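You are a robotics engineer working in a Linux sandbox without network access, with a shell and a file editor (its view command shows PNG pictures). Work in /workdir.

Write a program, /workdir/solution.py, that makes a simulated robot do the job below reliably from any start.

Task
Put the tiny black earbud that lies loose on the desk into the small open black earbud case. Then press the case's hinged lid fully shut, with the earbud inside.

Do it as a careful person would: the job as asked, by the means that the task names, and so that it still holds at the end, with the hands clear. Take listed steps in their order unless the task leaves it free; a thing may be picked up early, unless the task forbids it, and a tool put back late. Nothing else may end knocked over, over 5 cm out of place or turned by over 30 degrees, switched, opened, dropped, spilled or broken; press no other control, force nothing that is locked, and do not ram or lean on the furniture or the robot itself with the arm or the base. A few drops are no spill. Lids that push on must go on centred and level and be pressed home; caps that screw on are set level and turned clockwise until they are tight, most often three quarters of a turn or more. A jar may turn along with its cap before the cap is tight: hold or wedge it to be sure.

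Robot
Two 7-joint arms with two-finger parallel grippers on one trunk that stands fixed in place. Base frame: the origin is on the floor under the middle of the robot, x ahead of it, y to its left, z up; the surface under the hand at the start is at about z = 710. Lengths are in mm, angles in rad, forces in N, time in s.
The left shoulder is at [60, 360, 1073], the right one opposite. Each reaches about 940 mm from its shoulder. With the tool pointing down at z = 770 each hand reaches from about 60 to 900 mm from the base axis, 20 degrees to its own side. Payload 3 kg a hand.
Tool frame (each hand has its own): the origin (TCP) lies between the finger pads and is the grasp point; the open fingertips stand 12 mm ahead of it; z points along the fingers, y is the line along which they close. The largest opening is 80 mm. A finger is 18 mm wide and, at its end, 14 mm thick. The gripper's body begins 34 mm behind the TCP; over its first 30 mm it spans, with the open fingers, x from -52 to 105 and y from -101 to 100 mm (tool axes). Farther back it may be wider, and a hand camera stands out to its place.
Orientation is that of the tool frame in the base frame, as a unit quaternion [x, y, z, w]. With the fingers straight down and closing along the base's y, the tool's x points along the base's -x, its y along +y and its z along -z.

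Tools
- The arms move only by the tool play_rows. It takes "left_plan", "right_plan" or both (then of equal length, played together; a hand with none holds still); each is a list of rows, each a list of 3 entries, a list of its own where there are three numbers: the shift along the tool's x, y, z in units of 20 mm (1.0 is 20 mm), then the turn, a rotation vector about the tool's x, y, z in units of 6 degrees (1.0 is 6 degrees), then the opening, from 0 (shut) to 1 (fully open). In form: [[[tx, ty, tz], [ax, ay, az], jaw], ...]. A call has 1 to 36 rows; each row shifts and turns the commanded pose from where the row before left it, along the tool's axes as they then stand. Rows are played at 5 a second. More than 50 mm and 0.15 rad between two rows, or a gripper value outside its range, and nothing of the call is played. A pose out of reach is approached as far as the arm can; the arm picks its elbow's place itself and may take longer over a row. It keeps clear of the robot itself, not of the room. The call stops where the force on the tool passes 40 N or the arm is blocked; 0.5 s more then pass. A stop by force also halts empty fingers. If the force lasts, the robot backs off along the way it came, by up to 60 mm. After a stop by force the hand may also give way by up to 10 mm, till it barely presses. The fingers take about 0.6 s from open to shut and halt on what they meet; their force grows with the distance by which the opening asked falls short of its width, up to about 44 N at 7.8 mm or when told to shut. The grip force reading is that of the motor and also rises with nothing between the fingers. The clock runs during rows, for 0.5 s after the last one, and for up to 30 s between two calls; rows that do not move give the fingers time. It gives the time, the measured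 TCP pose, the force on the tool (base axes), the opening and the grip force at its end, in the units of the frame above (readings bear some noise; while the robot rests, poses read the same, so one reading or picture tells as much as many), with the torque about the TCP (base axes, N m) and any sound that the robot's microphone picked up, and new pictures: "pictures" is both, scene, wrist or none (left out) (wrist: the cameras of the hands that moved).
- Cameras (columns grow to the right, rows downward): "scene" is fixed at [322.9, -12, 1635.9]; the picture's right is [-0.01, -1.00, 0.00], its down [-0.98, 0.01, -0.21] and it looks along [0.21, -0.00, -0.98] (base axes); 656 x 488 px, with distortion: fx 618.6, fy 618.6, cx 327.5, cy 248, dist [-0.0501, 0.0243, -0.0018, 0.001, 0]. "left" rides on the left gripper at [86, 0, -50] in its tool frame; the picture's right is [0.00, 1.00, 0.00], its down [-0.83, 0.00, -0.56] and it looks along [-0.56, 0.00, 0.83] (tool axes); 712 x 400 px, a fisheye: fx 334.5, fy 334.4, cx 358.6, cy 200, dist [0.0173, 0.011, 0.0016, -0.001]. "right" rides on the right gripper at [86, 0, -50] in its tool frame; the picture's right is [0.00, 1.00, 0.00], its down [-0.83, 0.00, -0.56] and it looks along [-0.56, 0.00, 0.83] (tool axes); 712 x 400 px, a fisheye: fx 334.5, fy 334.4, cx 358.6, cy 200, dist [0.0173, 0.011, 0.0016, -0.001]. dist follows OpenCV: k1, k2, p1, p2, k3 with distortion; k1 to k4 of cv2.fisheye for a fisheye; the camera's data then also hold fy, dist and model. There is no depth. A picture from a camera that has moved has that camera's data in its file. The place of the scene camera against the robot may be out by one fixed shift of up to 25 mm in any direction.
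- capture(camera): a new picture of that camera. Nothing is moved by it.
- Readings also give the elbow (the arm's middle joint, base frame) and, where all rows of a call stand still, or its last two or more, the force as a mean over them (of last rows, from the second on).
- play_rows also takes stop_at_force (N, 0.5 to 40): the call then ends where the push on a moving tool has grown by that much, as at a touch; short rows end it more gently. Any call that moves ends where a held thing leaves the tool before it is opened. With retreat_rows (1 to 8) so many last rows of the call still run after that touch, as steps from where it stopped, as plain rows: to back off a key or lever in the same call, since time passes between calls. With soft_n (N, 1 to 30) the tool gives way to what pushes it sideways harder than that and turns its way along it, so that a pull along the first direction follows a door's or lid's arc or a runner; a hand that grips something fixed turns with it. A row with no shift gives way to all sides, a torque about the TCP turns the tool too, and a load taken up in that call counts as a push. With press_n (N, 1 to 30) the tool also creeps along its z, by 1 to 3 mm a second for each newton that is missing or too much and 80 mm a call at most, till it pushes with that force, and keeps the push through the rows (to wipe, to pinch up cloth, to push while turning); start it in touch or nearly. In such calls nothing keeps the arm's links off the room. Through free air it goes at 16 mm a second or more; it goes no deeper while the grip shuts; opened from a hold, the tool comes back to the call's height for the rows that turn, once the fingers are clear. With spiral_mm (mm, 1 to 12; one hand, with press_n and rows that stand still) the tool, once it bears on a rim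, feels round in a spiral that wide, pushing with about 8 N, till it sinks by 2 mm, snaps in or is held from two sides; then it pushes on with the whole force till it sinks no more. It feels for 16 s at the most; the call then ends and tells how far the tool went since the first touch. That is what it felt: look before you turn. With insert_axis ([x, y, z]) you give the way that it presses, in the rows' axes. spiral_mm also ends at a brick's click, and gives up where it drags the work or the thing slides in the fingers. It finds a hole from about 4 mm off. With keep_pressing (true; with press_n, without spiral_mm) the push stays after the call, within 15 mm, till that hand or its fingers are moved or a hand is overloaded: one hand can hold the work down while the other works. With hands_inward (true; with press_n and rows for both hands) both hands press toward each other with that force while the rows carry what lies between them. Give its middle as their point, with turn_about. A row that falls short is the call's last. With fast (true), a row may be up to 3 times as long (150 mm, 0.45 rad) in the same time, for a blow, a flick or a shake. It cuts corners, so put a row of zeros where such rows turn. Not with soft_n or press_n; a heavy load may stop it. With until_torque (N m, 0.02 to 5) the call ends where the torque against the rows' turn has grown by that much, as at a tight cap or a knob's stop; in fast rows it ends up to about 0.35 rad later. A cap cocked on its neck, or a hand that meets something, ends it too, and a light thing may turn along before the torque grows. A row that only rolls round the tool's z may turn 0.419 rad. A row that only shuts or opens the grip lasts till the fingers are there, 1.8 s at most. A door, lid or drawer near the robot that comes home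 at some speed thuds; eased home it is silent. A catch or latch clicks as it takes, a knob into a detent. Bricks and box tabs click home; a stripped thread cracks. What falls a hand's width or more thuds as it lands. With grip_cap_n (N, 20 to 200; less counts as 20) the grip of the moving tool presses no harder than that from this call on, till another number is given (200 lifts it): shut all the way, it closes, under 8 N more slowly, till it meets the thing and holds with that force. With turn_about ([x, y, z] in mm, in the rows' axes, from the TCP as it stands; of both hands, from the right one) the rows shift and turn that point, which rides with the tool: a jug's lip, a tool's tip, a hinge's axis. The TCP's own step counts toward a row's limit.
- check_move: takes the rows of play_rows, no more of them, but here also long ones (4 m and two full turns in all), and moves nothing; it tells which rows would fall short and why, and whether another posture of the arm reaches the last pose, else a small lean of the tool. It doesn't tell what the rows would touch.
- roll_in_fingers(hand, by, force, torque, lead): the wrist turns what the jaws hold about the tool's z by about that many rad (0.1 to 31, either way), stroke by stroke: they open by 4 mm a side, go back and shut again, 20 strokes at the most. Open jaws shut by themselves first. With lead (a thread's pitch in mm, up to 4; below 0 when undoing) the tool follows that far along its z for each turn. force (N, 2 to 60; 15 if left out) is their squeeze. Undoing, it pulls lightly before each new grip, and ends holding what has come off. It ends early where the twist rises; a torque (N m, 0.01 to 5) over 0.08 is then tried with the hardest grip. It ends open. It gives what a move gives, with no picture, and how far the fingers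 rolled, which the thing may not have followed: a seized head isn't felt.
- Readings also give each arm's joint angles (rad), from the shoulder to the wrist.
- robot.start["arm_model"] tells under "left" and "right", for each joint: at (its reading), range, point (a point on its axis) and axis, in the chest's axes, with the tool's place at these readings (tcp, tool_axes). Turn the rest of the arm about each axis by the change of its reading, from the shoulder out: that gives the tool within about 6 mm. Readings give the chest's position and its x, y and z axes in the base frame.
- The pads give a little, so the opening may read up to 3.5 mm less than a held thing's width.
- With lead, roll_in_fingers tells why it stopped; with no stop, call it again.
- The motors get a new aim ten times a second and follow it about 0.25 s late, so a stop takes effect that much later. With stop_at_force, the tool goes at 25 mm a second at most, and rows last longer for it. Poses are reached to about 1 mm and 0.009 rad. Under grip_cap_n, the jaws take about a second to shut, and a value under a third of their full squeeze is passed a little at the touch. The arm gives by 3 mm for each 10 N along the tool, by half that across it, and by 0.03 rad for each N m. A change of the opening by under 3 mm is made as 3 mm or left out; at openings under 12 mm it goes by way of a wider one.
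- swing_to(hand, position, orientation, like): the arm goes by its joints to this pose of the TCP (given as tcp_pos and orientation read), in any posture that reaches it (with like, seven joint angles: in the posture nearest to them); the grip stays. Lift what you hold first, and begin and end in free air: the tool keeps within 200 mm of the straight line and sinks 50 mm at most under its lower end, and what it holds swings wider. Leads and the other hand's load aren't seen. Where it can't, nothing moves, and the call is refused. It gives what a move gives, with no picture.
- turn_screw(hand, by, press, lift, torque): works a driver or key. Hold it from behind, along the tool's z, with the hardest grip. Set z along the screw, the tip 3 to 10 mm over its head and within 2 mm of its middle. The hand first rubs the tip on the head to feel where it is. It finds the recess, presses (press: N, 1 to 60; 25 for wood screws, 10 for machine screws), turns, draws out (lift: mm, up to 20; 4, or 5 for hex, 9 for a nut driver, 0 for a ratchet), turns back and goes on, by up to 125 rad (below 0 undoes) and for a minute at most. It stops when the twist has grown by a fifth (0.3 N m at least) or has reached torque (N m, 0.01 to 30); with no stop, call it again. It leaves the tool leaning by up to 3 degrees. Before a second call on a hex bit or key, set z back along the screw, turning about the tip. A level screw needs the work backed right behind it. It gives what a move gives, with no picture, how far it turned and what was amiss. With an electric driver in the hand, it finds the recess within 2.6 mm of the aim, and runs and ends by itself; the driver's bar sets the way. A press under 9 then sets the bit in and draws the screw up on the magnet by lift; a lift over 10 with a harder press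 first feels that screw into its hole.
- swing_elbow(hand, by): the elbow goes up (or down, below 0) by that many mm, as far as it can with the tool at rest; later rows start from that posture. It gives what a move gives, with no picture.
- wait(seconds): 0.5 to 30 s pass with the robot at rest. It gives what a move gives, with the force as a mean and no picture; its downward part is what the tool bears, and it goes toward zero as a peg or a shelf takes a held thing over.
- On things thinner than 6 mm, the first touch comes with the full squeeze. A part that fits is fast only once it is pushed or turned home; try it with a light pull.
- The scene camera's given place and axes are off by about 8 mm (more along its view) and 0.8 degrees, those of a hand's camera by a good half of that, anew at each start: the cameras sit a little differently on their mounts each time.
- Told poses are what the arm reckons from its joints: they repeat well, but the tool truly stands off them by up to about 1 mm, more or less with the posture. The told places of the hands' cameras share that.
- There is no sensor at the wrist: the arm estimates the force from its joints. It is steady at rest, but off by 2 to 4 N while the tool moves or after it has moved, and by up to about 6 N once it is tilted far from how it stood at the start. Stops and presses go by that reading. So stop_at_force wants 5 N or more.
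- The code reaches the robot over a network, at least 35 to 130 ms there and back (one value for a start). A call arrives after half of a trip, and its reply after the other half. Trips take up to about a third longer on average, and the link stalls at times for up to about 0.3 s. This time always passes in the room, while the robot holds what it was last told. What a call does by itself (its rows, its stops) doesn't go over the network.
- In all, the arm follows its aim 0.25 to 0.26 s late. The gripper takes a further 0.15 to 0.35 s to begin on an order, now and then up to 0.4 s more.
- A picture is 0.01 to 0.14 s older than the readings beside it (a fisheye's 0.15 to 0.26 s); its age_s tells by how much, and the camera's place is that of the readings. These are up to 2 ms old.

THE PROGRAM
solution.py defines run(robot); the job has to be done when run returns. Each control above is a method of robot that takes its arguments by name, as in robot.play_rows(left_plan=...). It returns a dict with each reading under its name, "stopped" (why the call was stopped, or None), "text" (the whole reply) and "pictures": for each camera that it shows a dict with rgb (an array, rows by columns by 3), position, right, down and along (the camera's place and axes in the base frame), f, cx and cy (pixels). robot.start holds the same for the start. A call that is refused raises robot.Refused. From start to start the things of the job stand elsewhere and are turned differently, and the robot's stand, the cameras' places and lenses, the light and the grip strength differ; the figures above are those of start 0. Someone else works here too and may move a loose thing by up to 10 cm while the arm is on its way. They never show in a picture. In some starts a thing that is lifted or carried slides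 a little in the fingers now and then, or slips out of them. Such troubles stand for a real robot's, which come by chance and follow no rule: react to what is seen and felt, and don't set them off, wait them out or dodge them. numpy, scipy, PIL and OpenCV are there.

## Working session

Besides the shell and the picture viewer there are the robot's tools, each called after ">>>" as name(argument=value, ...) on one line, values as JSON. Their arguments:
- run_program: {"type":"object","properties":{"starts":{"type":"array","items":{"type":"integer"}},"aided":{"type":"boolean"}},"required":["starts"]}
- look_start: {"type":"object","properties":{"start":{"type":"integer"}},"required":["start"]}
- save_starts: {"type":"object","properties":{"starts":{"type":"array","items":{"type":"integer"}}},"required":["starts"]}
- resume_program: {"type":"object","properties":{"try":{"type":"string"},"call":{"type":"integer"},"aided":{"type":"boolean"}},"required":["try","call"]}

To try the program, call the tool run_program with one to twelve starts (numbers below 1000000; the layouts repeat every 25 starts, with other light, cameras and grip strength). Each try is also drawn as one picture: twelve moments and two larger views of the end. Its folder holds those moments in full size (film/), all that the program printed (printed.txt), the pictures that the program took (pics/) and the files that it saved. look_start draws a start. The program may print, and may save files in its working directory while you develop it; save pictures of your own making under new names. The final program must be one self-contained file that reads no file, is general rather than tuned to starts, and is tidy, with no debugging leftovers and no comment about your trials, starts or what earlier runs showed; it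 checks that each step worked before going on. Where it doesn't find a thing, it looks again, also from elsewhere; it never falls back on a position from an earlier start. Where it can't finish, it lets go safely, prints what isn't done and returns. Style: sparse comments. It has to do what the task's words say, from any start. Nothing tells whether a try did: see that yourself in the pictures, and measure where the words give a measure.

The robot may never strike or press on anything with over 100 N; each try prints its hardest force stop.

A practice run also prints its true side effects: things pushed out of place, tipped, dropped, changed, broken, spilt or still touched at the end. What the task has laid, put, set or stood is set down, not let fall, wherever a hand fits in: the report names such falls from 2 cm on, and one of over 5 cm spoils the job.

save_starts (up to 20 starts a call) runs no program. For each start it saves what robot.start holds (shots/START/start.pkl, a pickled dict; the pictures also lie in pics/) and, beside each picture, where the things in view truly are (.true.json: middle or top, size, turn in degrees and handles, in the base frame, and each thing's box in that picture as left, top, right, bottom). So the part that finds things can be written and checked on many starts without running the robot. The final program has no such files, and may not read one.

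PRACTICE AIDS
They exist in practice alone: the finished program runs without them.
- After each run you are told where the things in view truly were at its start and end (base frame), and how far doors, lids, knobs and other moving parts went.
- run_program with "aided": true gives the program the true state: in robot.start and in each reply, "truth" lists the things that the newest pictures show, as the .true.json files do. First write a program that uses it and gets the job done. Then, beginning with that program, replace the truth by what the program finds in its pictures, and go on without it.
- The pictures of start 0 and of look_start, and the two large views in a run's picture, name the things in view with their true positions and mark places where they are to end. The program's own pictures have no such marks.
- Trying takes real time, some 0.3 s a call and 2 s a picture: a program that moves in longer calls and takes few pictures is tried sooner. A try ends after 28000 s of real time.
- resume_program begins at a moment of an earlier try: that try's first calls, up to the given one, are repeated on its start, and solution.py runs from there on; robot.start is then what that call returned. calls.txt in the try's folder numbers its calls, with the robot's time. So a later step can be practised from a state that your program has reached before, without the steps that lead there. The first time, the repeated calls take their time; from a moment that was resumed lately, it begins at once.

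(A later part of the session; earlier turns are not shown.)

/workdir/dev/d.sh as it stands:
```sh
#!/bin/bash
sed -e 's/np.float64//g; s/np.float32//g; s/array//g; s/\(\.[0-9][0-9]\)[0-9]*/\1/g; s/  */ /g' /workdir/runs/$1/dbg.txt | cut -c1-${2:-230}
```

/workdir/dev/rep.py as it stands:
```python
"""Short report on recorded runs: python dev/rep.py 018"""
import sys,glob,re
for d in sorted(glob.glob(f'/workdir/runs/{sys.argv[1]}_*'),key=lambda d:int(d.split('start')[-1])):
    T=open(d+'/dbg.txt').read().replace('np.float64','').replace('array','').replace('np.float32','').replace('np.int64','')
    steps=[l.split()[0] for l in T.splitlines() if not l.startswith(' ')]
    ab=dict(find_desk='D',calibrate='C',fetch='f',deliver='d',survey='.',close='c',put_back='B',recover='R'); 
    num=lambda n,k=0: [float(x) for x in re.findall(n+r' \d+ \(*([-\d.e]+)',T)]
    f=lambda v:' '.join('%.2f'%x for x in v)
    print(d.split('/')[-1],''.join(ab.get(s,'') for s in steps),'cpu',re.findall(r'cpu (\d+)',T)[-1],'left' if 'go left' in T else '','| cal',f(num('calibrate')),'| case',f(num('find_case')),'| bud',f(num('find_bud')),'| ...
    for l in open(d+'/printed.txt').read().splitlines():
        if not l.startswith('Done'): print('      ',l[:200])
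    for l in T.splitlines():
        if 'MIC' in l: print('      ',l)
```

>>> run_program(starts=[107,111,112,113,115,116,118,119], aided=true)

```text
start 107: the program ran to its end; ended at 152 s after 79 calls; force stops 0; side effects: none; picture: runs/025_start107/film.png
truly, at the start (base frame, mm): earbud middle [683.0, 115.0, 716.0], turned -28.0 degrees; earbud case middle [608.0, 5.0, 720.0], turned -133.0 degrees; earbud case lid middle [628.0, -14.0, 747.0], turned to 100.0 degrees (shut 0.0, open 100.0); microphone mute button middle [571.0, 190.0, 893.0], slid to -0.0 (shut 0.0, open 2.0); microphone forearm middle [656.0, 290.0, 884.0], turned to -0.0 degrees (shut -40.0, open 60.0); microphone middle [564.0, 174.0, 860.0], turned to -0.0 degrees (shut -10.0, open 45.0); microphone arm middle [585.0, 296.0, 813.0], turned to 0.0 degrees (shut -50.0, open 15.0); left ctrl key middle [556.0, -246.0, 729.0], slid to -0.0 (shut 0.0, open 3.0); left shift key middle [575.0, -255.0, 730.0], slid to -0.0 (shut 0.0, open 3.0); sys key middle [556.0, -270.0, 729.0], slid to -0.0 (shut 0.0, open 3.0); caps key middle [594.0, -251.0, 731.0], slid to -0.0 (shut 0.0, open 3.0); z key middle [575.0, -286.0, 730.0], slid to -0.0 (shut 0.0, open 3.0); left alt key middle [556.0, -293.0, 729.0], slid to -0.0 (shut 0.0, open 3.0); a key middle [594.0, -277.0, 731.0], slid to -0.0 (shut 0.0, open 3.0); tab key middle [613.0, -248.0, 732.0], slid to -0.0 (shut 0.0, open 3.0); q key middle [613.0, -272.0, 732.0], slid to -0.0 (shut 0.0, open 3.0)
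truly, at the end (base frame, mm): earbud case middle [613.0, 0.0, 720.0], turned -132.0 degrees; earbud case lid middle [613.0, 0.0, 736.0], turned to -0.0 degrees (shut 0.0, open 100.0); microphone arm middle [585.0, 296.0, 813.0], turned to 0.0 degrees (shut -50.0, open 15.0); microphone mute button middle [571.0, 190.0, 893.0], slid to -0.0 (shut 0.0, open 2.0); microphone forearm middle [656.0, 290.0, 884.0], turned to -0.0 degrees (shut -40.0, open 60.0); aluminium wrist rest middle [493.0, -390.0, 722.0], turned -90.0 degrees; microphone middle [564.0, 174.0, 860.0], turned to -0.0 degrees (shut -10.0, open 45.0); right alt key middle [556.0, -434.0, 729.0], slid to -0.0 (shut 0.0, open 3.0); fn key middle [556.0, -453.0, 729.0], slid to -0.0 (shut 0.0, open 3.0); right ctrl key middle [556.0, -472.0, 729.0], slid to -0.0 (shut 0.0, open 3.0); left key middle [556.0, -491.0, 729.0], slid to -0.0 (shut 0.0, open 3.0); down key middle [556.0, -510.0, 729.0], slid to -0.0 (shut 0.0, open 3.0); space key middle [556.0, -365.0, 729.0], slid to -0.0 (shut 0.0, open 3.0); dot key middle [575.0, -438.0, 730.0], slid to -0.0 (shut 0.0, open 3.0); slash key middle [575.0, -457.0, 730.0], slid to -0.0 (shut 0.0, open 3.0); comma key middle [575.0, -419.0, 730.0], slid to -0.0 (shut 0.0, open 3.0)
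truly, parts that move: earbud case lid turns from 0 (shut) to 100 (open) degrees: 100 at the start, -0 to 100 on the way, -0 at the end; microphone mute button slides from 0 (shut) to 2 (open) mm: -0 at the start, -0 to -0 on the way, -0 at the end; microphone forearm turns from -40 (shut) to 60 (open) degrees: -0 at the start, -0 to -0 on the way, -0 at the end; microphone turns from -10 (shut) to 45 (open) degrees: -0 at the start, -0 to -0 on the way, -0 at the end; microphone arm turns from -50 (shut) to 15 (open) degrees: 0 at the start, 0 to 0 on the way, 0 at the end; left ctrl key slides from 0 (shut) to 3 (open) mm: -0 at the start, -0 to -0 on the way, -0 at the end; left shift key slides from 0 (shut) to 3 (open) mm: -0 at the start, -0 to -0 on the way, -0 at the end; sys key slides from 0 (shut) to 3 (open) mm: -0 at the start, -0 to -0 on the way, -0 at the end
Trying again: the finger did not meet the lid.
Done: the earbud is in the case and the lid is shut.

start 111: the program ran to its end; ended at 218 s after 115 calls; force stops 0; side effects: none; picture: runs/025_start111/film.png
truly, at the start (base frame, mm): earbud middle [605.0, -28.0, 716.0], turned -177.0 degrees; earbud case middle [525.0, 127.0, 720.0], turned -171.0 degrees; earbud case lid middle [529.0, 100.0, 747.0], turned to 100.0 degrees (shut 0.0, open 100.0); microphone middle [564.0, 124.0, 860.0], turned to -0.0 degrees (shut -10.0, open 45.0); microphone mute button middle [571.0, 140.0, 893.0], slid to -0.0 (shut 0.0, open 2.0); microphone arm middle [585.0, 246.0, 813.0], turned to 0.0 degrees (shut -50.0, open 15.0); microphone forearm middle [656.0, 240.0, 884.0], turned to -0.0 degrees (shut -40.0, open 60.0); left ctrl key middle [556.0, -296.0, 729.0], slid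 to -0.0 (shut 0.0, open 3.0); headset middle [650.0, 385.0, 801.0], turned -90.0 degrees; steel tumbler middle [761.0, 6.0, 796.0], turned -90.0 degrees; left shift key middle [575.0, -305.0, 730.0], slid to -0.0 (shut 0.0, open 3.0); caps key middle [594.0, -301.0, 731.0], slid to -0.0 (shut 0.0, open 3.0); sys key middle [556.0, -320.0, 729.0], slid to -0.0 (shut 0.0, open 3.0); tab key middle [613.0, -298.0, 732.0], slid to -0.0 (shut 0.0, open 3.0); tick key middle [632.0, -294.0, 733.0], slid to -0.0 (shut 0.0, open 3.0); esc key middle [651.0, -294.0, 734.0], slid to -0.0 (shut 0.0, open 3.0)
truly, at the end (base frame, mm): earbud middle [494.0, 130.0, 720.0], turned 48.0 degrees; earbud case middle [491.0, 130.0, 720.0], turned -150.0 degrees; earbud case lid middle [491.0, 130.0, 736.0], turned to -0.0 degrees (shut 0.0, open 100.0); aluminium wrist rest middle [493.0, -440.0, 722.0], turned -90.0 degrees; microphone arm middle [585.0, 246.0, 813.0], turned to 0.0 degrees (shut -50.0, open 15.0); microphone forearm middle [656.0, 240.0, 884.0], turned to -0.0 degrees (shut -40.0, open 60.0); space key middle [556.0, -415.0, 729.0], slid to -0.0 (shut 0.0, open 3.0); right alt key middle [556.0, -484.0, 729.0], slid to -0.0 (shut 0.0, open 3.0); fn key middle [556.0, -503.0, 729.0], slid to -0.0 (shut 0.0, open 3.0); microphone mute button middle [571.0, 140.0, 893.0], slid to -0.0 (shut 0.0, open 2.0); m key middle [575.0, -450.0, 730.0], slid to -0.0 (shut 0.0, open 3.0); n key middle [575.0, -431.0, 730.0], slid to -0.0 (shut 0.0, open 3.0); right ctrl key middle [556.0, -522.0, 729.0], slid to -0.0 (shut 0.0, open 3.0); comma key middle [575.0, -469.0, 730.0], slid to -0.0 (shut 0.0, open 3.0); b key middle [575.0, -412.0, 730.0], slid to -0.0 (shut 0.0,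 open 3.0); dot key middle [575.0, -488.0, 730.0], slid to -0.0 (shut 0.0, open 3.0)
truly, parts that move: earbud case lid turns from 0 (shut) to 100 (open) degrees: 100 at the start, -0 to 100 on the way, -0 at the end; microphone turns from -10 (shut) to 45 (open) degrees: -0 at the start, -0 to -0 on the way, -0 at the end; microphone mute button slides from 0 (shut) to 2 (open) mm: -0 at the start, -0 to -0 on the way, -0 at the end; microphone arm turns from -50 (shut) to 15 (open) degrees: 0 at the start, 0 to 0 on the way, 0 at the end; microphone forearm turns from -40 (shut) to 60 (open) degrees: -0 at the start, -0 to -0 on the way, -0 at the end; left ctrl key slides from 0 (shut) to 3 (open) mm: -0 at the start, -0 to -0 on the way, -0 at the end; left shift key slides from 0 (shut) to 3 (open) mm: -0 at the start, -0 to -0 on the way, -0 at the end; caps key slides from 0 (shut) to 3 (open) mm: -0 at the start, -0 to -0 on the way, -0 at the end
Done: the earbud is in the case and the lid is shut.

start 112: the program ran to its end; ended at 115 s after 68 calls; force stops 0; side effects: none; picture: runs/025_start112/film.png
truly, at the start (base frame, mm): earbud middle [407.0, -101.0, 716.0], turned -37.0 degrees; earbud case middle [514.0, -100.0, 720.0], turned -105.0 degrees; earbud case lid middle [540.0, -107.0, 747.0], turned to 100.0 degrees (shut 0.0, open 100.0); microphone mute button middle [521.0, 91.0, 893.0], slid to -0.0 (shut 0.0, open 2.0); microphone middle [514.0, 74.0, 860.0], turned to -0.0 degrees (shut -10.0, open 45.0); microphone forearm middle [606.0, 190.0, 884.0], turned to -0.0 degrees (shut -40.0, open 60.0); microphone arm middle [535.0, 196.0, 813.0], turned to 0.0 degrees (shut -50.0, open 15.0); left ctrl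 key middle [506.0, -346.0, 729.0], slid to -0.0 (shut 0.0, open 3.0); sys key middle [506.0, -370.0, 729.0], slid to -0.0 (shut 0.0, open 3.0); left shift key middle [525.0, -355.0, 730.0], slid to -0.0 (shut 0.0, open 3.0); left alt key middle [506.0, -393.0, 729.0], slid to -0.0 (shut 0.0, open 3.0); z key middle [525.0, -386.0, 730.0], slid to -0.0 (shut 0.0, open 3.0); caps key middle [544.0, -351.0, 731.0], slid to -0.0 (shut 0.0, open 3.0); a key middle [544.0, -377.0, 731.0], slid to -0.0 (shut 0.0, open 3.0); x key middle [525.0, -405.0, 730.0], slid to -0.0 (shut 0.0, open 3.0); s key middle [544.0, -396.0, 731.0], slid to -0.0 (shut 0.0, open 3.0)
truly, at the end (base frame, mm): earbud middle [519.0, -101.0, 720.0], turned -28.0 degrees; earbud case middle [520.0, -101.0, 720.0], turned -109.0 degrees; earbud case lid middle [520.0, -101.0, 736.0], turned to -0.0 degrees (shut 0.0, open 100.0); aluminium wrist rest middle [443.0, -490.0, 722.0], turned -90.0 degrees; space key middle [506.0, -465.0, 729.0], slid to -0.0 (shut 0.0, open 3.0); left alt key middle [506.0, -393.0, 729.0], slid to -0.0 (shut 0.0, open 3.0); v key middle [525.0, -443.0, 730.0], slid to -0.0 (shut 0.0, open 3.0); c key middle [525.0, -424.0, 730.0], slid to -0.0 (shut 0.0, open 3.0); b key middle [525.0, -462.0, 730.0], slid to -0.0 (shut 0.0, open 3.0); sys key middle [506.0, -370.0, 729.0], slid to -0.0 (shut 0.0, open 3.0); x key middle [525.0, -405.0, 730.0], slid to -0.0 (shut 0.0, open 3.0); n key middle [525.0, -481.0, 730.0], slid to -0.0 (shut 0.0, open 3.0); z key middle [525.0, -386.0, 730.0], slid to -0.0 (shut 0.0, open 3.0); m key middle [525.0, -500.0, 730.0], slid to -0.0 (shut 0.0, open 3.0); right alt key middle [506.0, -533.0, 729.0], slid to -0.0 (shut 0.0, open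 3.0); left ctrl key middle [506.0, -346.0, 729.0], slid to -0.0 (shut 0.0, open 3.0)
truly, parts that move: earbud case lid turns from 0 (shut) to 100 (open) degrees: 100 at the start, -0 to 100 on the way, -0 at the end; microphone mute button slides from 0 (shut) to 2 (open) mm: -0 at the start, -0 to -0 on the way, -0 at the end; microphone turns from -10 (shut) to 45 (open) degrees: -0 at the start, -0 to -0 on the way, -0 at the end; microphone forearm turns from -40 (shut) to 60 (open) degrees: -0 at the start, -0 to -0 on the way, -0 at the end; microphone arm turns from -50 (shut) to 15 (open) degrees: 0 at the start, 0 to 0 on the way, 0 at the end; left ctrl key slides from 0 (shut) to 3 (open) mm: -0 at the start, -0 to -0 on the way, -0 at the end; sys key slides from 0 (shut) to 3 (open) mm: -0 at the start, -0 to -0 on the way, -0 at the end; left shift key slides from 0 (shut) to 3 (open) mm: -0 at the start, -0 to -0 on the way, -0 at the end
Done: the earbud is in the case and the lid is shut.

start 113: the program ran to its end; ended at 109 s after 72 calls; force stops 0; side effects: none; picture: runs/025_start113/film.png
truly, at the start (base frame, mm): earbud middle [406.0, 137.0, 716.0], turned 91.0 degrees; earbud case middle [501.0, 40.0, 720.0], turned -47.0 degrees; earbud case lid middle [521.0, 59.0, 747.0], turned to 100.0 degrees (shut 0.0, open 100.0); microphone forearm middle [606.0, 290.0, 884.0], turned to -0.0 degrees (shut -40.0, open 60.0); microphone mute button middle [521.0, 190.0, 893.0], slid to -0.0 (shut 0.0, open 2.0); microphone arm middle [535.0, 296.0, 813.0], turned to 0.0 degrees (shut -50.0, open 15.0); microphone middle [514.0, 174.0, 860.0], turned to -0.0 degrees (shut -10.0, open 45.0); headset middle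 [600.0, 435.0, 801.0], turned -90.0 degrees; brown phone middle [757.0, -109.0, 828.0], turned 1.0 degrees; left ctrl key middle [506.0, -246.0, 729.0], slid to -0.0 (shut 0.0, open 3.0); caps key middle [544.0, -251.0, 731.0], slid to -0.0 (shut 0.0, open 3.0); left shift key middle [525.0, -255.0, 730.0], slid to -0.0 (shut 0.0, open 3.0); tab key middle [563.0, -248.0, 732.0], slid to -0.0 (shut 0.0, open 3.0); tick key middle [582.0, -244.0, 733.0], slid to -0.0 (shut 0.0, open 3.0); sys key middle [506.0, -270.0, 729.0], slid to -0.0 (shut 0.0, open 3.0); esc key middle [601.0, -244.0, 734.0], slid to -0.0 (shut 0.0, open 3.0)
truly, at the end (base frame, mm): earbud middle [516.0, 53.0, 720.0], turned 121.0 degrees; earbud case middle [510.0, 50.0, 720.0], turned -59.0 degrees; earbud case lid middle [510.0, 50.0, 736.0], turned to 0.1 degrees (shut 0.0, open 100.0); microphone forearm middle [606.0, 290.0, 884.0], turned to -0.0 degrees (shut -40.0, open 60.0); microphone arm middle [535.0, 296.0, 813.0], turned to 0.0 degrees (shut -50.0, open 15.0); microphone mute button middle [521.0, 190.0, 893.0], slid to -0.0 (shut 0.0, open 2.0); aluminium wrist rest middle [443.0, -390.0, 722.0], turned -90.0 degrees; microphone middle [514.0, 174.0, 860.0], turned to -0.0 degrees (shut -10.0, open 45.0); right alt key middle [506.0, -434.0, 729.0], slid to -0.0 (shut 0.0, open 3.0); fn key middle [506.0, -453.0, 729.0], slid to -0.0 (shut 0.0, open 3.0); headset middle [600.0, 435.0, 801.0], turned -90.0 degrees; right ctrl key middle [506.0, -472.0, 729.0], slid to -0.0 (shut 0.0, open 3.0); left key middle [506.0, -491.0, 729.0], slid to -0.0 (shut 0.0, open 3.0); dot key middle [525.0, -438.0, 730.0], slid to -0.0 (shut 0.0, open 3.0); slash key middle [525.0, -457.0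, 730.0], slid to -0.0 (shut 0.0, open 3.0); comma key middle [525.0, -419.0, 730.0], slid to -0.0 (shut 0.0, open 3.0)
truly, parts that move: earbud case lid turns from 0 (shut) to 100 (open) degrees: 100 at the start, 0.1 to 100 on the way, 0.1 at the end; microphone forearm turns from -40 (shut) to 60 (open) degrees: -0 at the start, -0 to -0 on the way, -0 at the end; microphone mute button slides from 0 (shut) to 2 (open) mm: -0 at the start, -0 to -0 on the way, -0 at the end; microphone arm turns from -50 (shut) to 15 (open) degrees: 0 at the start, 0 to 0 on the way, 0 at the end; microphone turns from -10 (shut) to 45 (open) degrees: -0 at the start, -0 to -0 on the way, -0 at the end; left ctrl key slides from 0 (shut) to 3 (open) mm: -0 at the start, -0 to -0 on the way, -0 at the end; caps key slides from 0 (shut) to 3 (open) mm: -0 at the start, -0 to -0 on the way, -0 at the end; left shift key slides from 0 (shut) to 3 (open) mm: -0 at the start, -0 to -0 on the way, -0 at the end
Done: the earbud is in the case and the lid is shut.

start 115: the program ran to its end; ended at 134 s after 83 calls; force stops 0; side effects: none; picture: runs/025_start115/film.png
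truly, at the start (base frame, mm): earbud middle [460.0, -63.0, 716.0], turned -88.0 degrees; earbud case middle [365.0, -83.0, 720.0], turned -168.0 degrees; earbud case lid middle [371.0, -110.0, 747.0], turned to 100.0 degrees (shut 0.0, open 100.0); microphone forearm middle [556.0, 140.0, 884.0], turned to -0.0 degrees (shut -40.0, open 60.0); microphone mute button middle [471.0, 40.0, 893.0], slid to -0.0 (shut 0.0, open 2.0); microphone middle [464.0, 24.0, 860.0], turned to -0.0 degrees (shut -10.0, open 45.0); microphone arm middle [485.0, 146.0, 813.0], turned to 0.0 degrees (shut -50.0, open 15.0); headset middle [550.0, 285.0, 801.0], turned -90.0 degrees; steel tumbler middle [661.0, -94.0, 796.0], turned -90.0 degrees; left ctrl key middle [456.0, -396.0, 729.0], slid to -0.0 (shut 0.0, open 3.0); caps key middle [494.0, -401.0, 731.0], slid to -0.0 (shut 0.0, open 3.0); left shift key middle [475.0, -405.0, 730.0], slid to -0.0 (shut 0.0, open 3.0); tab key middle [513.0, -398.0, 732.0], slid to -0.0 (shut 0.0, open 3.0); tick key middle [532.0, -394.0, 733.0], slid to -0.0 (shut 0.0, open 3.0); sys key middle [456.0, -420.0, 729.0], slid to -0.0 (shut 0.0, open 3.0); a key middle [494.0, -427.0, 731.0], slid to -0.0 (shut 0.0, open 3.0)
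truly, at the end (base frame, mm): earbud case middle [365.0, -92.0, 720.0], turned -160.0 degrees; earbud case lid middle [365.0, -92.0, 736.0], turned to -0.0 degrees (shut 0.0, open 100.0); left alt key middle [456.0, -443.0, 729.0], slid to -0.0 (shut 0.0, open 3.0); sys key middle [456.0, -420.0, 729.0], slid to -0.0 (shut 0.0, open 3.0); left ctrl key middle [456.0, -396.0, 729.0], slid to -0.0 (shut 0.0, open 3.0); z key middle [475.0, -436.0, 730.0], slid to -0.0 (shut 0.0, open 3.0); x key middle [475.0, -455.0, 730.0], slid to -0.0 (shut 0.0, open 3.0); left shift key middle [475.0, -405.0, 730.0], slid to -0.0 (shut 0.0, open 3.0); c key middle [475.0, -474.0, 730.0], slid to -0.0 (shut 0.0, open 3.0); v key middle [475.0, -493.0, 730.0], slid to -0.0 (shut 0.0, open 3.0); s key middle [494.0, -446.0, 731.0], slid to -0.0 (shut 0.0, open 3.0); a key middle [494.0, -427.0, 731.0], slid to -0.0 (shut 0.0, open 3.0); space key middle [456.0, -515.0, 729.0], slid to -0.0 (shut 0.0, open 3.0); d key middle [494.0, -465.0, 731.0], slid to -0.0 (shut 0.0, open 3.0); caps key middle [494.0, -401.0, 731.0], slid to -0.0 (shut 0.0, open 3.0); f key middle [494.0, -484.0, 731.0], slid to -0.0 (shut 0.0, open 3.0)
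truly, parts that move: earbud case lid turns from 0 (shut) to 100 (open) degrees: 100 at the start, -0 to 100 on the way, -0 at the end; microphone forearm turns from -40 (shut) to 60 (open) degrees: -0 at the start, -0 to -0 on the way, -0 at the end; microphone mute button slides from 0 (shut) to 2 (open) mm: -0 at the start, -0 to -0 on the way, -0 at the end; microphone turns from -10 (shut) to 45 (open) degrees: -0 at the start, -0 to -0 on the way, -0 at the end; microphone arm turns from -50 (shut) to 15 (open) degrees: 0 at the start, 0 to 0 on the way, 0 at the end; left ctrl key slides from 0 (shut) to 3 (open) mm: -0 at the start, -0 to -0 on the way, -0 at the end; caps key slides from 0 (shut) to 3 (open) mm: -0 at the start, -0 to -0 on the way, -0 at the end; left shift key slides from 0 (shut) to 3 (open) mm: -0 at the start, -0 to -0 on the way, -0 at the end
Done: the earbud is in the case and the lid is shut.

start 116: the program ran to its end; ended at 214 s after 117 calls; force stops 0; side effects: none; picture: runs/025_start116/film.png
truly, at the start (base frame, mm): earbud middle [690.0, -16.0, 716.0], turned 174.0 degrees; earbud case middle [628.0, 112.0, 720.0], turned -113.0 degrees; earbud case lid middle [653.0, 101.0, 747.0], turned to 100.0 degrees (shut 0.0, open 100.0); microphone mute button middle [671.0, 140.0, 893.0], slid to -0.0 (shut 0.0, open 2.0); microphone arm middle [685.0, 246.0, 813.0], turned to 0.0 degrees (shut -50.0, open 15.0); microphone middle [664.0, 124.0, 860.0], turned to -0.0 degrees (shut -10.0, open 45.0); microphone forearm middle [756.0, 240.0, 884.0], turned to -0.0 degrees (shut -40.0, open 60.0); left ctrl key middle [656.0, -296.0, 729.0], slid to -0.0 (shut 0.0, open 3.0); left shift key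 middle [675.0, -306.0, 730.0], slid to -0.0 (shut 0.0, open 3.0); sys key middle [656.0, -320.0, 729.0], slid to -0.0 (shut 0.0, open 3.0); caps key middle [694.0, -301.0, 731.0], slid to -0.0 (shut 0.0, open 3.0); headset middle [750.0, 385.0, 801.0], turned -90.0 degrees; tab key middle [713.0, -298.0, 732.0], slid to -0.0 (shut 0.0, open 3.0); left alt key middle [656.0, -344.0, 729.0], slid to -0.0 (shut 0.0, open 3.0); z key middle [675.0, -336.0, 730.0], slid to -0.0 (shut 0.0, open 3.0); a key middle [694.0, -327.0, 731.0], slid to -0.0 (shut 0.0, open 3.0)
truly, at the end (base frame, mm): earbud middle [599.0, 109.0, 720.0], turned -45.0 degrees; earbud case middle [595.0, 111.0, 720.0], turned -134.0 degrees; earbud case lid middle [595.0, 111.0, 736.0], turned to -0.0 degrees (shut 0.0, open 100.0); aluminium wrist rest middle [593.0, -440.0, 722.0], turned -90.0 degrees; space key middle [656.0, -415.0, 729.0], slid to -0.0 (shut 0.0, open 3.0); right alt key middle [656.0, -484.0, 729.0], slid to -0.0 (shut 0.0, open 3.0); fn key middle [656.0, -503.0, 729.0], slid to -0.0 (shut 0.0, open 3.0); microphone arm middle [685.0, 246.0, 813.0], turned to 0.0 degrees (shut -50.0, open 15.0); right ctrl key middle [656.0, -522.0, 729.0], slid to -0.0 (shut 0.0, open 3.0); left alt key middle [656.0, -344.0, 729.0], slid to -0.0 (shut 0.0, open 3.0); n key middle [675.0, -431.0, 730.0], slid to -0.0 (shut 0.0, open 3.0); m key middle [675.0, -450.0, 730.0], slid to -0.0 (shut 0.0, open 3.0); left key middle [656.0, -541.0, 729.0], slid to -0.0 (shut 0.0, open 3.0)
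truly, parts that move: earbud case lid turns from 0 (shut) to 100 (open) degrees: 100 at the start, -0 to 100 on the way, -0 at the end; microphone mute button slides from 0 (shut) to 2 (open) mm: -0 at the start, -0 to -0 on the way, -0 at the end; microphone arm turns from -50 (shut) to 15 (open) degrees: 0 at the start, 0 to 0 on the way, 0 at the end; microphone turns from -10 (shut) to 45 (open) degrees: -0 at the start, -0 to -0 on the way, -0 at the end; microphone forearm turns from -40 (shut) to 60 (open) degrees: -0 at the start, -0 to -0 on the way, -0 at the end; left ctrl key slides from 0 (shut) to 3 (open) mm: -0 at the start, -0 to -0 on the way, -0 at the end; left shift key slides from 0 (shut) to 3 (open) mm: -0 at the start, -0 to -0 on the way, -0 at the end; sys key slides from 0 (shut) to 3 (open) mm: -0 at the start, -0 to -0 on the way, -0 at the end
Done: the earbud is in the case and the lid is shut.

start 118: the program ran to its end; ended at 222 s after 123 calls; force stops 0; side effects: none; picture: runs/025_start118/film.png
truly, at the start (base frame, mm): earbud middle [646.0, 55.0, 716.0], turned -61.0 degrees; earbud case middle [485.0, 155.0, 720.0], turned 155.0 degrees; earbud case lid middle [474.0, 130.0, 747.0], turned to 100.0 degrees (shut 0.0, open 100.0); microphone mute button middle [571.0, 190.0, 893.0], slid to -0.0 (shut 0.0, open 2.0); microphone arm middle [585.0, 296.0, 813.0], turned to 0.0 degrees (shut -50.0, open 15.0); microphone middle [564.0, 174.0, 860.0], turned to -0.0 degrees (shut -10.0, open 45.0); microphone forearm middle [656.0, 290.0, 884.0], turned to -0.0 degrees (shut -40.0, open 60.0); left ctrl key middle [556.0, -246.0, 729.0], slid to -0.0 (shut 0.0, open 3.0); left shift key middle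 [575.0, -255.0, 730.0], slid to -0.0 (shut 0.0, open 3.0); headset middle [650.0, 435.0, 801.0], turned -90.0 degrees; caps key middle [594.0, -251.0, 731.0], slid to -0.0 (shut 0.0, open 3.0); sys key middle [556.0, -270.0, 729.0], slid to -0.0 (shut 0.0, open 3.0); tab key middle [613.0, -248.0, 732.0], slid to -0.0 (shut 0.0, open 3.0); steel tumbler middle [761.0, 56.0, 796.0], turned -90.0 degrees; tick key middle [632.0, -244.0, 733.0], slid to -0.0 (shut 0.0, open 3.0); esc key middle [651.0, -244.0, 734.0], slid to -0.0 (shut 0.0, open 3.0)
truly, at the end (base frame, mm): earbud middle [490.0, 112.0, 720.0], turned -25.0 degrees; earbud case middle [492.0, 120.0, 720.0], turned 155.0 degrees; earbud case lid middle [492.0, 120.0, 736.0], turned to -0.0 degrees (shut 0.0, open 100.0); microphone arm middle [585.0, 296.0, 813.0], turned to 0.0 degrees (shut -50.0, open 15.0); microphone mute button middle [571.0, 190.0, 893.0], slid to -0.0 (shut 0.0, open 2.0); microphone forearm middle [656.0, 290.0, 884.0], turned to -0.0 degrees (shut -40.0, open 60.0); aluminium wrist rest middle [493.0, -390.0, 722.0], turned -90.0 degrees; microphone middle [564.0, 174.0, 860.0], turned to -0.0 degrees (shut -10.0, open 45.0); right alt key middle [556.0, -434.0, 729.0], slid to -0.0 (shut 0.0, open 3.0); fn key middle [556.0, -453.0, 729.0], slid to -0.0 (shut 0.0, open 3.0); right ctrl key middle [556.0, -472.0, 729.0], slid to -0.0 (shut 0.0, open 3.0); left key middle [556.0, -491.0, 729.0], slid to -0.0 (shut 0.0, open 3.0); down key middle [556.0, -510.0, 729.0], slid to -0.0 (shut 0.0, open 3.0); space key middle [556.0, -365.0, 729.0], slid to -0.0 (shut 0.0, open 3.0); dot key middle [575.0, -438.0, 730.0], slid to -0.0 (shut 0.0, open 3.0); slash key middle [575.0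, -457.0, 730.0], slid to -0.0 (shut 0.0, open 3.0)
truly, parts that move: earbud case lid turns from 0 (shut) to 100 (open) degrees: 100 at the start, -0 to 100 on the way, -0 at the end; microphone mute button slides from 0 (shut) to 2 (open) mm: -0 at the start, -0 to -0 on the way, -0 at the end; microphone arm turns from -50 (shut) to 15 (open) degrees: 0 at the start, 0 to 0 on the way, 0 at the end; microphone turns from -10 (shut) to 45 (open) degrees: -0 at the start, -0 to -0 on the way, -0 at the end; microphone forearm turns from -40 (shut) to 60 (open) degrees: -0 at the start, -0 to -0 on the way, -0 at the end; left ctrl key slides from 0 (shut) to 3 (open) mm: -0 at the start, -0 to -0 on the way, -0 at the end; left shift key slides from 0 (shut) to 3 (open) mm: -0 at the start, -0 to -0 on the way, -0 at the end; caps key slides from 0 (shut) to 3 (open) mm: -0 at the start, -0 to -0 on the way, -0 at the end
Trying again: the case is not seen where it was.
Done: the earbud is in the case and the lid is shut.

start 119: the program ran to its end; ended at 136 s after 77 calls; force stops 0; side effects: none; picture: runs/025_start119/film.png
truly, at the start (base frame, mm): earbud middle [363.0, 107.0, 716.0], turned -58.0 degrees; earbud case middle [448.0, 143.0, 720.0], turned 89.0 degrees; earbud case lid middle [421.0, 144.0, 747.0], turned to 100.0 degrees (shut 0.0, open 100.0); microphone forearm middle [456.0, 340.0, 884.0], turned to -0.0 degrees (shut -40.0, open 60.0); microphone mute button middle [371.0, 240.0, 893.0], slid to -0.0 (shut 0.0, open 2.0); microphone arm middle [385.0, 346.0, 813.0], turned to 0.0 degrees (shut -50.0, open 15.0); microphone middle [364.0, 224.0, 860.0], turned to -0.0 degrees (shut -10.0, open 45.0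); brown phone middle [607.0, -59.0, 828.0], turned 1.0 degrees; headset middle [450.0, 485.0, 801.0], turned -90.0 degrees; steel tumbler middle [561.0, 106.0, 796.0], turned -90.0 degrees; esc key middle [451.0, -194.0, 734.0], slid to -0.0 (shut 0.0, open 3.0); tick key middle [432.0, -194.0, 733.0], slid to -0.0 (shut 0.0, open 3.0); function one key middle [451.0, -213.0, 734.0], slid to -0.0 (shut 0.0, open 3.0); tab key middle [413.0, -198.0, 732.0], slid to -0.0 (shut 0.0, open 3.0); one key middle [432.0, -213.0, 733.0], slid to -0.0 (shut 0.0, open 3.0); caps key middle [394.0, -201.0, 731.0], slid to -0.0 (shut 0.0, open 3.0)
truly, at the end (base frame, mm): earbud case middle [448.0, 142.0, 720.0], turned 88.0 degrees; earbud case lid middle [448.0, 142.0, 736.0], turned to -0.0 degrees (shut 0.0, open 100.0); microphone forearm middle [456.0, 340.0, 884.0], turned to -0.0 degrees (shut -40.0, open 60.0); microphone mute button middle [371.0, 240.0, 893.0], slid to -0.0 (shut 0.0, open 2.0); microphone arm middle [385.0, 346.0, 813.0], turned to 0.0 degrees (shut -50.0, open 15.0); microphone middle [364.0, 224.0, 860.0], turned to -0.0 degrees (shut -10.0, open 45.0); headset middle [450.0, 485.0, 801.0], turned -90.0 degrees; del key middle [451.0, -479.0, 739.0], slid to -0.0 (shut 0.0, open 3.0); close bracket key middle [413.0, -431.0, 732.0], slid to -0.0 (shut 0.0, open 3.0); enter key middle [394.0, -448.0, 731.0], slid to -0.0 (shut 0.0, open 3.0); backslash key middle [413.0, -455.0, 732.0], slid to -0.0 (shut 0.0, open 3.0); back key middle [432.0, -450.0, 733.0], slid to -0.0 (shut 0.0, open 3.0); quote key middle [394.0, -417.0, 731.0], slid to -0.0 (shut 0.0, open 3.0); open bracket key middle [413.0, -412.0, 732.0], slid to -0.0 (shut 0.0, open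 3.0); equals key middle [432.0, -422.0, 733.0], slid to -0.0 (shut 0.0, open 3.0); right shift key middle [375.0, -433.0, 730.0], slid to -0.0 (shut 0.0, open 3.0)
truly, parts that move: earbud case lid turns from 0 (shut) to 100 (open) degrees: 100 at the start, -0 to 100 on the way, -0 at the end; microphone forearm turns from -40 (shut) to 60 (open) degrees: -0 at the start, -0 to -0 on the way, -0 at the end; microphone mute button slides from 0 (shut) to 2 (open) mm: -0 at the start, -0 to -0 on the way, -0 at the end; microphone arm turns from -50 (shut) to 15 (open) degrees: 0 at the start, 0 to 0 on the way, 0 at the end; microphone turns from -10 (shut) to 45 (open) degrees: -0 at the start, -0 to -0 on the way, -0 at the end; esc key slides from 0 (shut) to 3 (open) mm: -0 at the start, -0 to -0 on the way, -0 at the end; tick key slides from 0 (shut) to 3 (open) mm: -0 at the start, -0 to -0 on the way, -0 at the end; function one key slides from 0 (shut) to 3 (open) mm: -0 at the start, -0 to -0 on the way, -0 at the end
Done: the earbud is in the case and the lid is shut.
```

```bash
cd /workdir; export OMP_NUM_THREADS=1; python dev/rep.py 025
```

```text
025_start107 DCfd.c.cR.c. cpu 33  | cal 0.92 | case 0.87 0.71 0.83 0.82 0.76 | bud 0.96 0.35 | slip 0.94 0.92 0.52 0.65 0.70 | askew -0.23 | filled 0.83 | feel -0.3
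       Trying again: the finger did not meet the lid.
025_start111 DCf.fd.c.c.B. cpu 78  | cal 0.91 | case 0.92 0.82 0.93 0.94 0.90 0.86 | bud 0.94 0.39 | slip 0.83 0.91 0.92 0.82 0.85 0.92 | askew -0.98 | filled 0.65 | feel -0.2
025_start112 DCfd.c.c. cpu 23  | cal 0.91 | case 0.92 0.95 0.89 0.89 | bud 0.96 0.23 | slip 0.94 0.90 0.93 0.93 | askew 0.26 | filled 0.78 | feel -1.0
025_start113 DCfd.c. cpu 21  | cal 0.90 | case 0.95 0.91 0.89 | bud 0.95 0.42 0.44 | slip 0.94 0.89 0.92 | askew -0.34 | filled 0.55 0.81 | feel -1.3
025_start115 DCfd.c.c. cpu 28  | cal 0.82 0.83 | case 0.89 0.71 0.93 0.93 | bud 0.97 0.29 | slip 0.93 0.87 0.92 0.90 | askew -0.35 | filled 0.83 | feel -0.6
025_start116 DCf.fd.c.c.B. cpu 73  | cal 0.90 | case 0.95 0.83 0.93 0.91 0.92 0.81 | bud 0.95 0.37 | slip 0.75 0.93 0.88 0.93 0.94 0.86 | askew -0.55 | filled 0.66 | feel -1.6
025_start118 DCfR.f.fd.c.c.B. cpu 93  | cal 0.89 | case 0.96 0.86 0.93 0.94 0.94 0.93 0.93 | bud 0.96 0.94 0.36 | slip -0.00 0.54 0.92 0.90 0.88 0.90 0.65 | askew -0.24 | filled 0.69 | feel -0.7
       Trying again: the case is not seen where it was.
025_start119 DCfd.c.c. cpu 30  | cal 0.94 | case 0.95 0.94 0.94 0.93 | bud 0.96 0.44 | slip 0.93 0.69 0.92 0.86 | askew -0.17 | filled 0.76 | feel 0.4
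```

```bash
cd /workdir; export OMP_NUM_THREADS=1; dev/d.sh 025_start107 150 | tail -42; cat dev/s1.py
```

```text
 truth [608.0, 5.0, 720.0] -133.0 100.0 [683.0, 115.0, 716.0] -28.0
 slip 3 ((0.93), (0.0), ([0., 0., 0.]))
 truth [608.0, 5.0, 720.0] -133.0 100.0 [658.0, 104.0, 747.0] -61.0
 askew 4 -0.22
deliver call 20 cpu 21 
 go right ('12', ([606., 7., 730., 138., 0., 14.]))
 slip 5 ((0.91), (0.00), ([0., 0., 0.]))
survey call 27 cpu 23 
 go right ('5', ([600., -4., 819., 228., 17., 60.]))
 truth [608.0, 5.0, 720.0] -133.0 100.0 [605.0, 7.0, 720.0] -44.0
 find_case 6 ((0.71), ([608.03, 4.66, 710. , 227.38, 101.13]))
 find_bud 6 ((0.34), ([599.5 , 26.24, 710. , 222.72]))
 filled 6 0.82
close call 30 cpu 26 
 go right ('2', ([594., 17., 785., 247., 0., 0.]))
 truth [608.0, 5.0, 720.0] -133.0 100.0 [605.0, 7.0, 720.0] -44.0
 slip 7 ((0.52), (0.06), ([0., 0., 0.]))
 feel -0.3
survey call 41 cpu 27 
 go right ('3', ([603., -6., 819., 247., 17., 60.]))
 truth [608.0, 4.0, 720.0] -132.0 62.2 [605.0, 6.0, 720.0] -44.0
 find_case 8 ((0.83), ([608.77, 3.77, 710. , 227.3 , 61.89]))
close call 44 cpu 28 
 go right ('2', ([595., 16., 785., 247., 0., 0.]))
 truth [608.0, 4.0, 720.0] -132.0 62.2 [605.0, 6.0, 720.0] -44.0
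 slip 9 ((0.65), (0.02), ([ 0. , -0.75, 0. ]))
recover call 56 cpu 29 
survey call 58 cpu 29 
 go right ('3', ([604., -8., 819., 247., 17., 60.]))
 truth [613.0, -1.0, 720.0] -132.0 49.3 [610.0, 2.0, 720.0] -43.0
 find_case 10 ((0.82), ([612.99, -0.7 , 710. , 227.98, 47.66]))
close call 61 cpu 30 
 go right ('2', ([618., -5., 778., 248., 0., 0.]))
 truth [613.0, -1.0, 720.0] -132.0 49.3 [610.0, 2.0, 720.0] -43.0
 slip 11 ((0.70), (0.00), ([0., 0., 0.]))
 heard: click
survey call 67 cpu 31 
 go right ('3', ([608., -12., 819., 248., 17., 60.]))
 truth [613.0, 0.0, 720.0] -132.0 -0.0 None None
 find_case 12 ((0.75), ([613.7 , -1.29, 710. , 227.76, -7.64]))
None call 70 cpu 33 
 go right ('11', ([ 390., -440., 1080., 0., 0., 80.]))
from vl import *
L=load(sys.argv[1]); ims=[]; lab=[]
x0,x1,y0,y1=[int(a) for a in sys.argv[2].split(',')]
for k in sys.argv[4:]:
    e=L[int(k)]; im=(255*(e['pic']['rgb']/255.)**.6).astype(np.uint8)[y0:y1,x0:x1]; f=float(sys.argv[3]); ims.append(cv2.resize(im,None,fx=f,fy=f)); lab.append(k+' '+str(e['tag']))
    b=e['known']['earbud']; r=e['read']; h=e['cam']
    if b: print(k,'bud in tool',((np.array(b['centre'])-r[h+'_tcp_pos'])@Rot.from_quat(r[h+'_orientation']).as_matrix()).round(1),b['yaw'],r[h+'_width'])
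sheet(ims,'/workdir/dev_a.png',max(1,1100//ims[0].shape[1]),lab)
```

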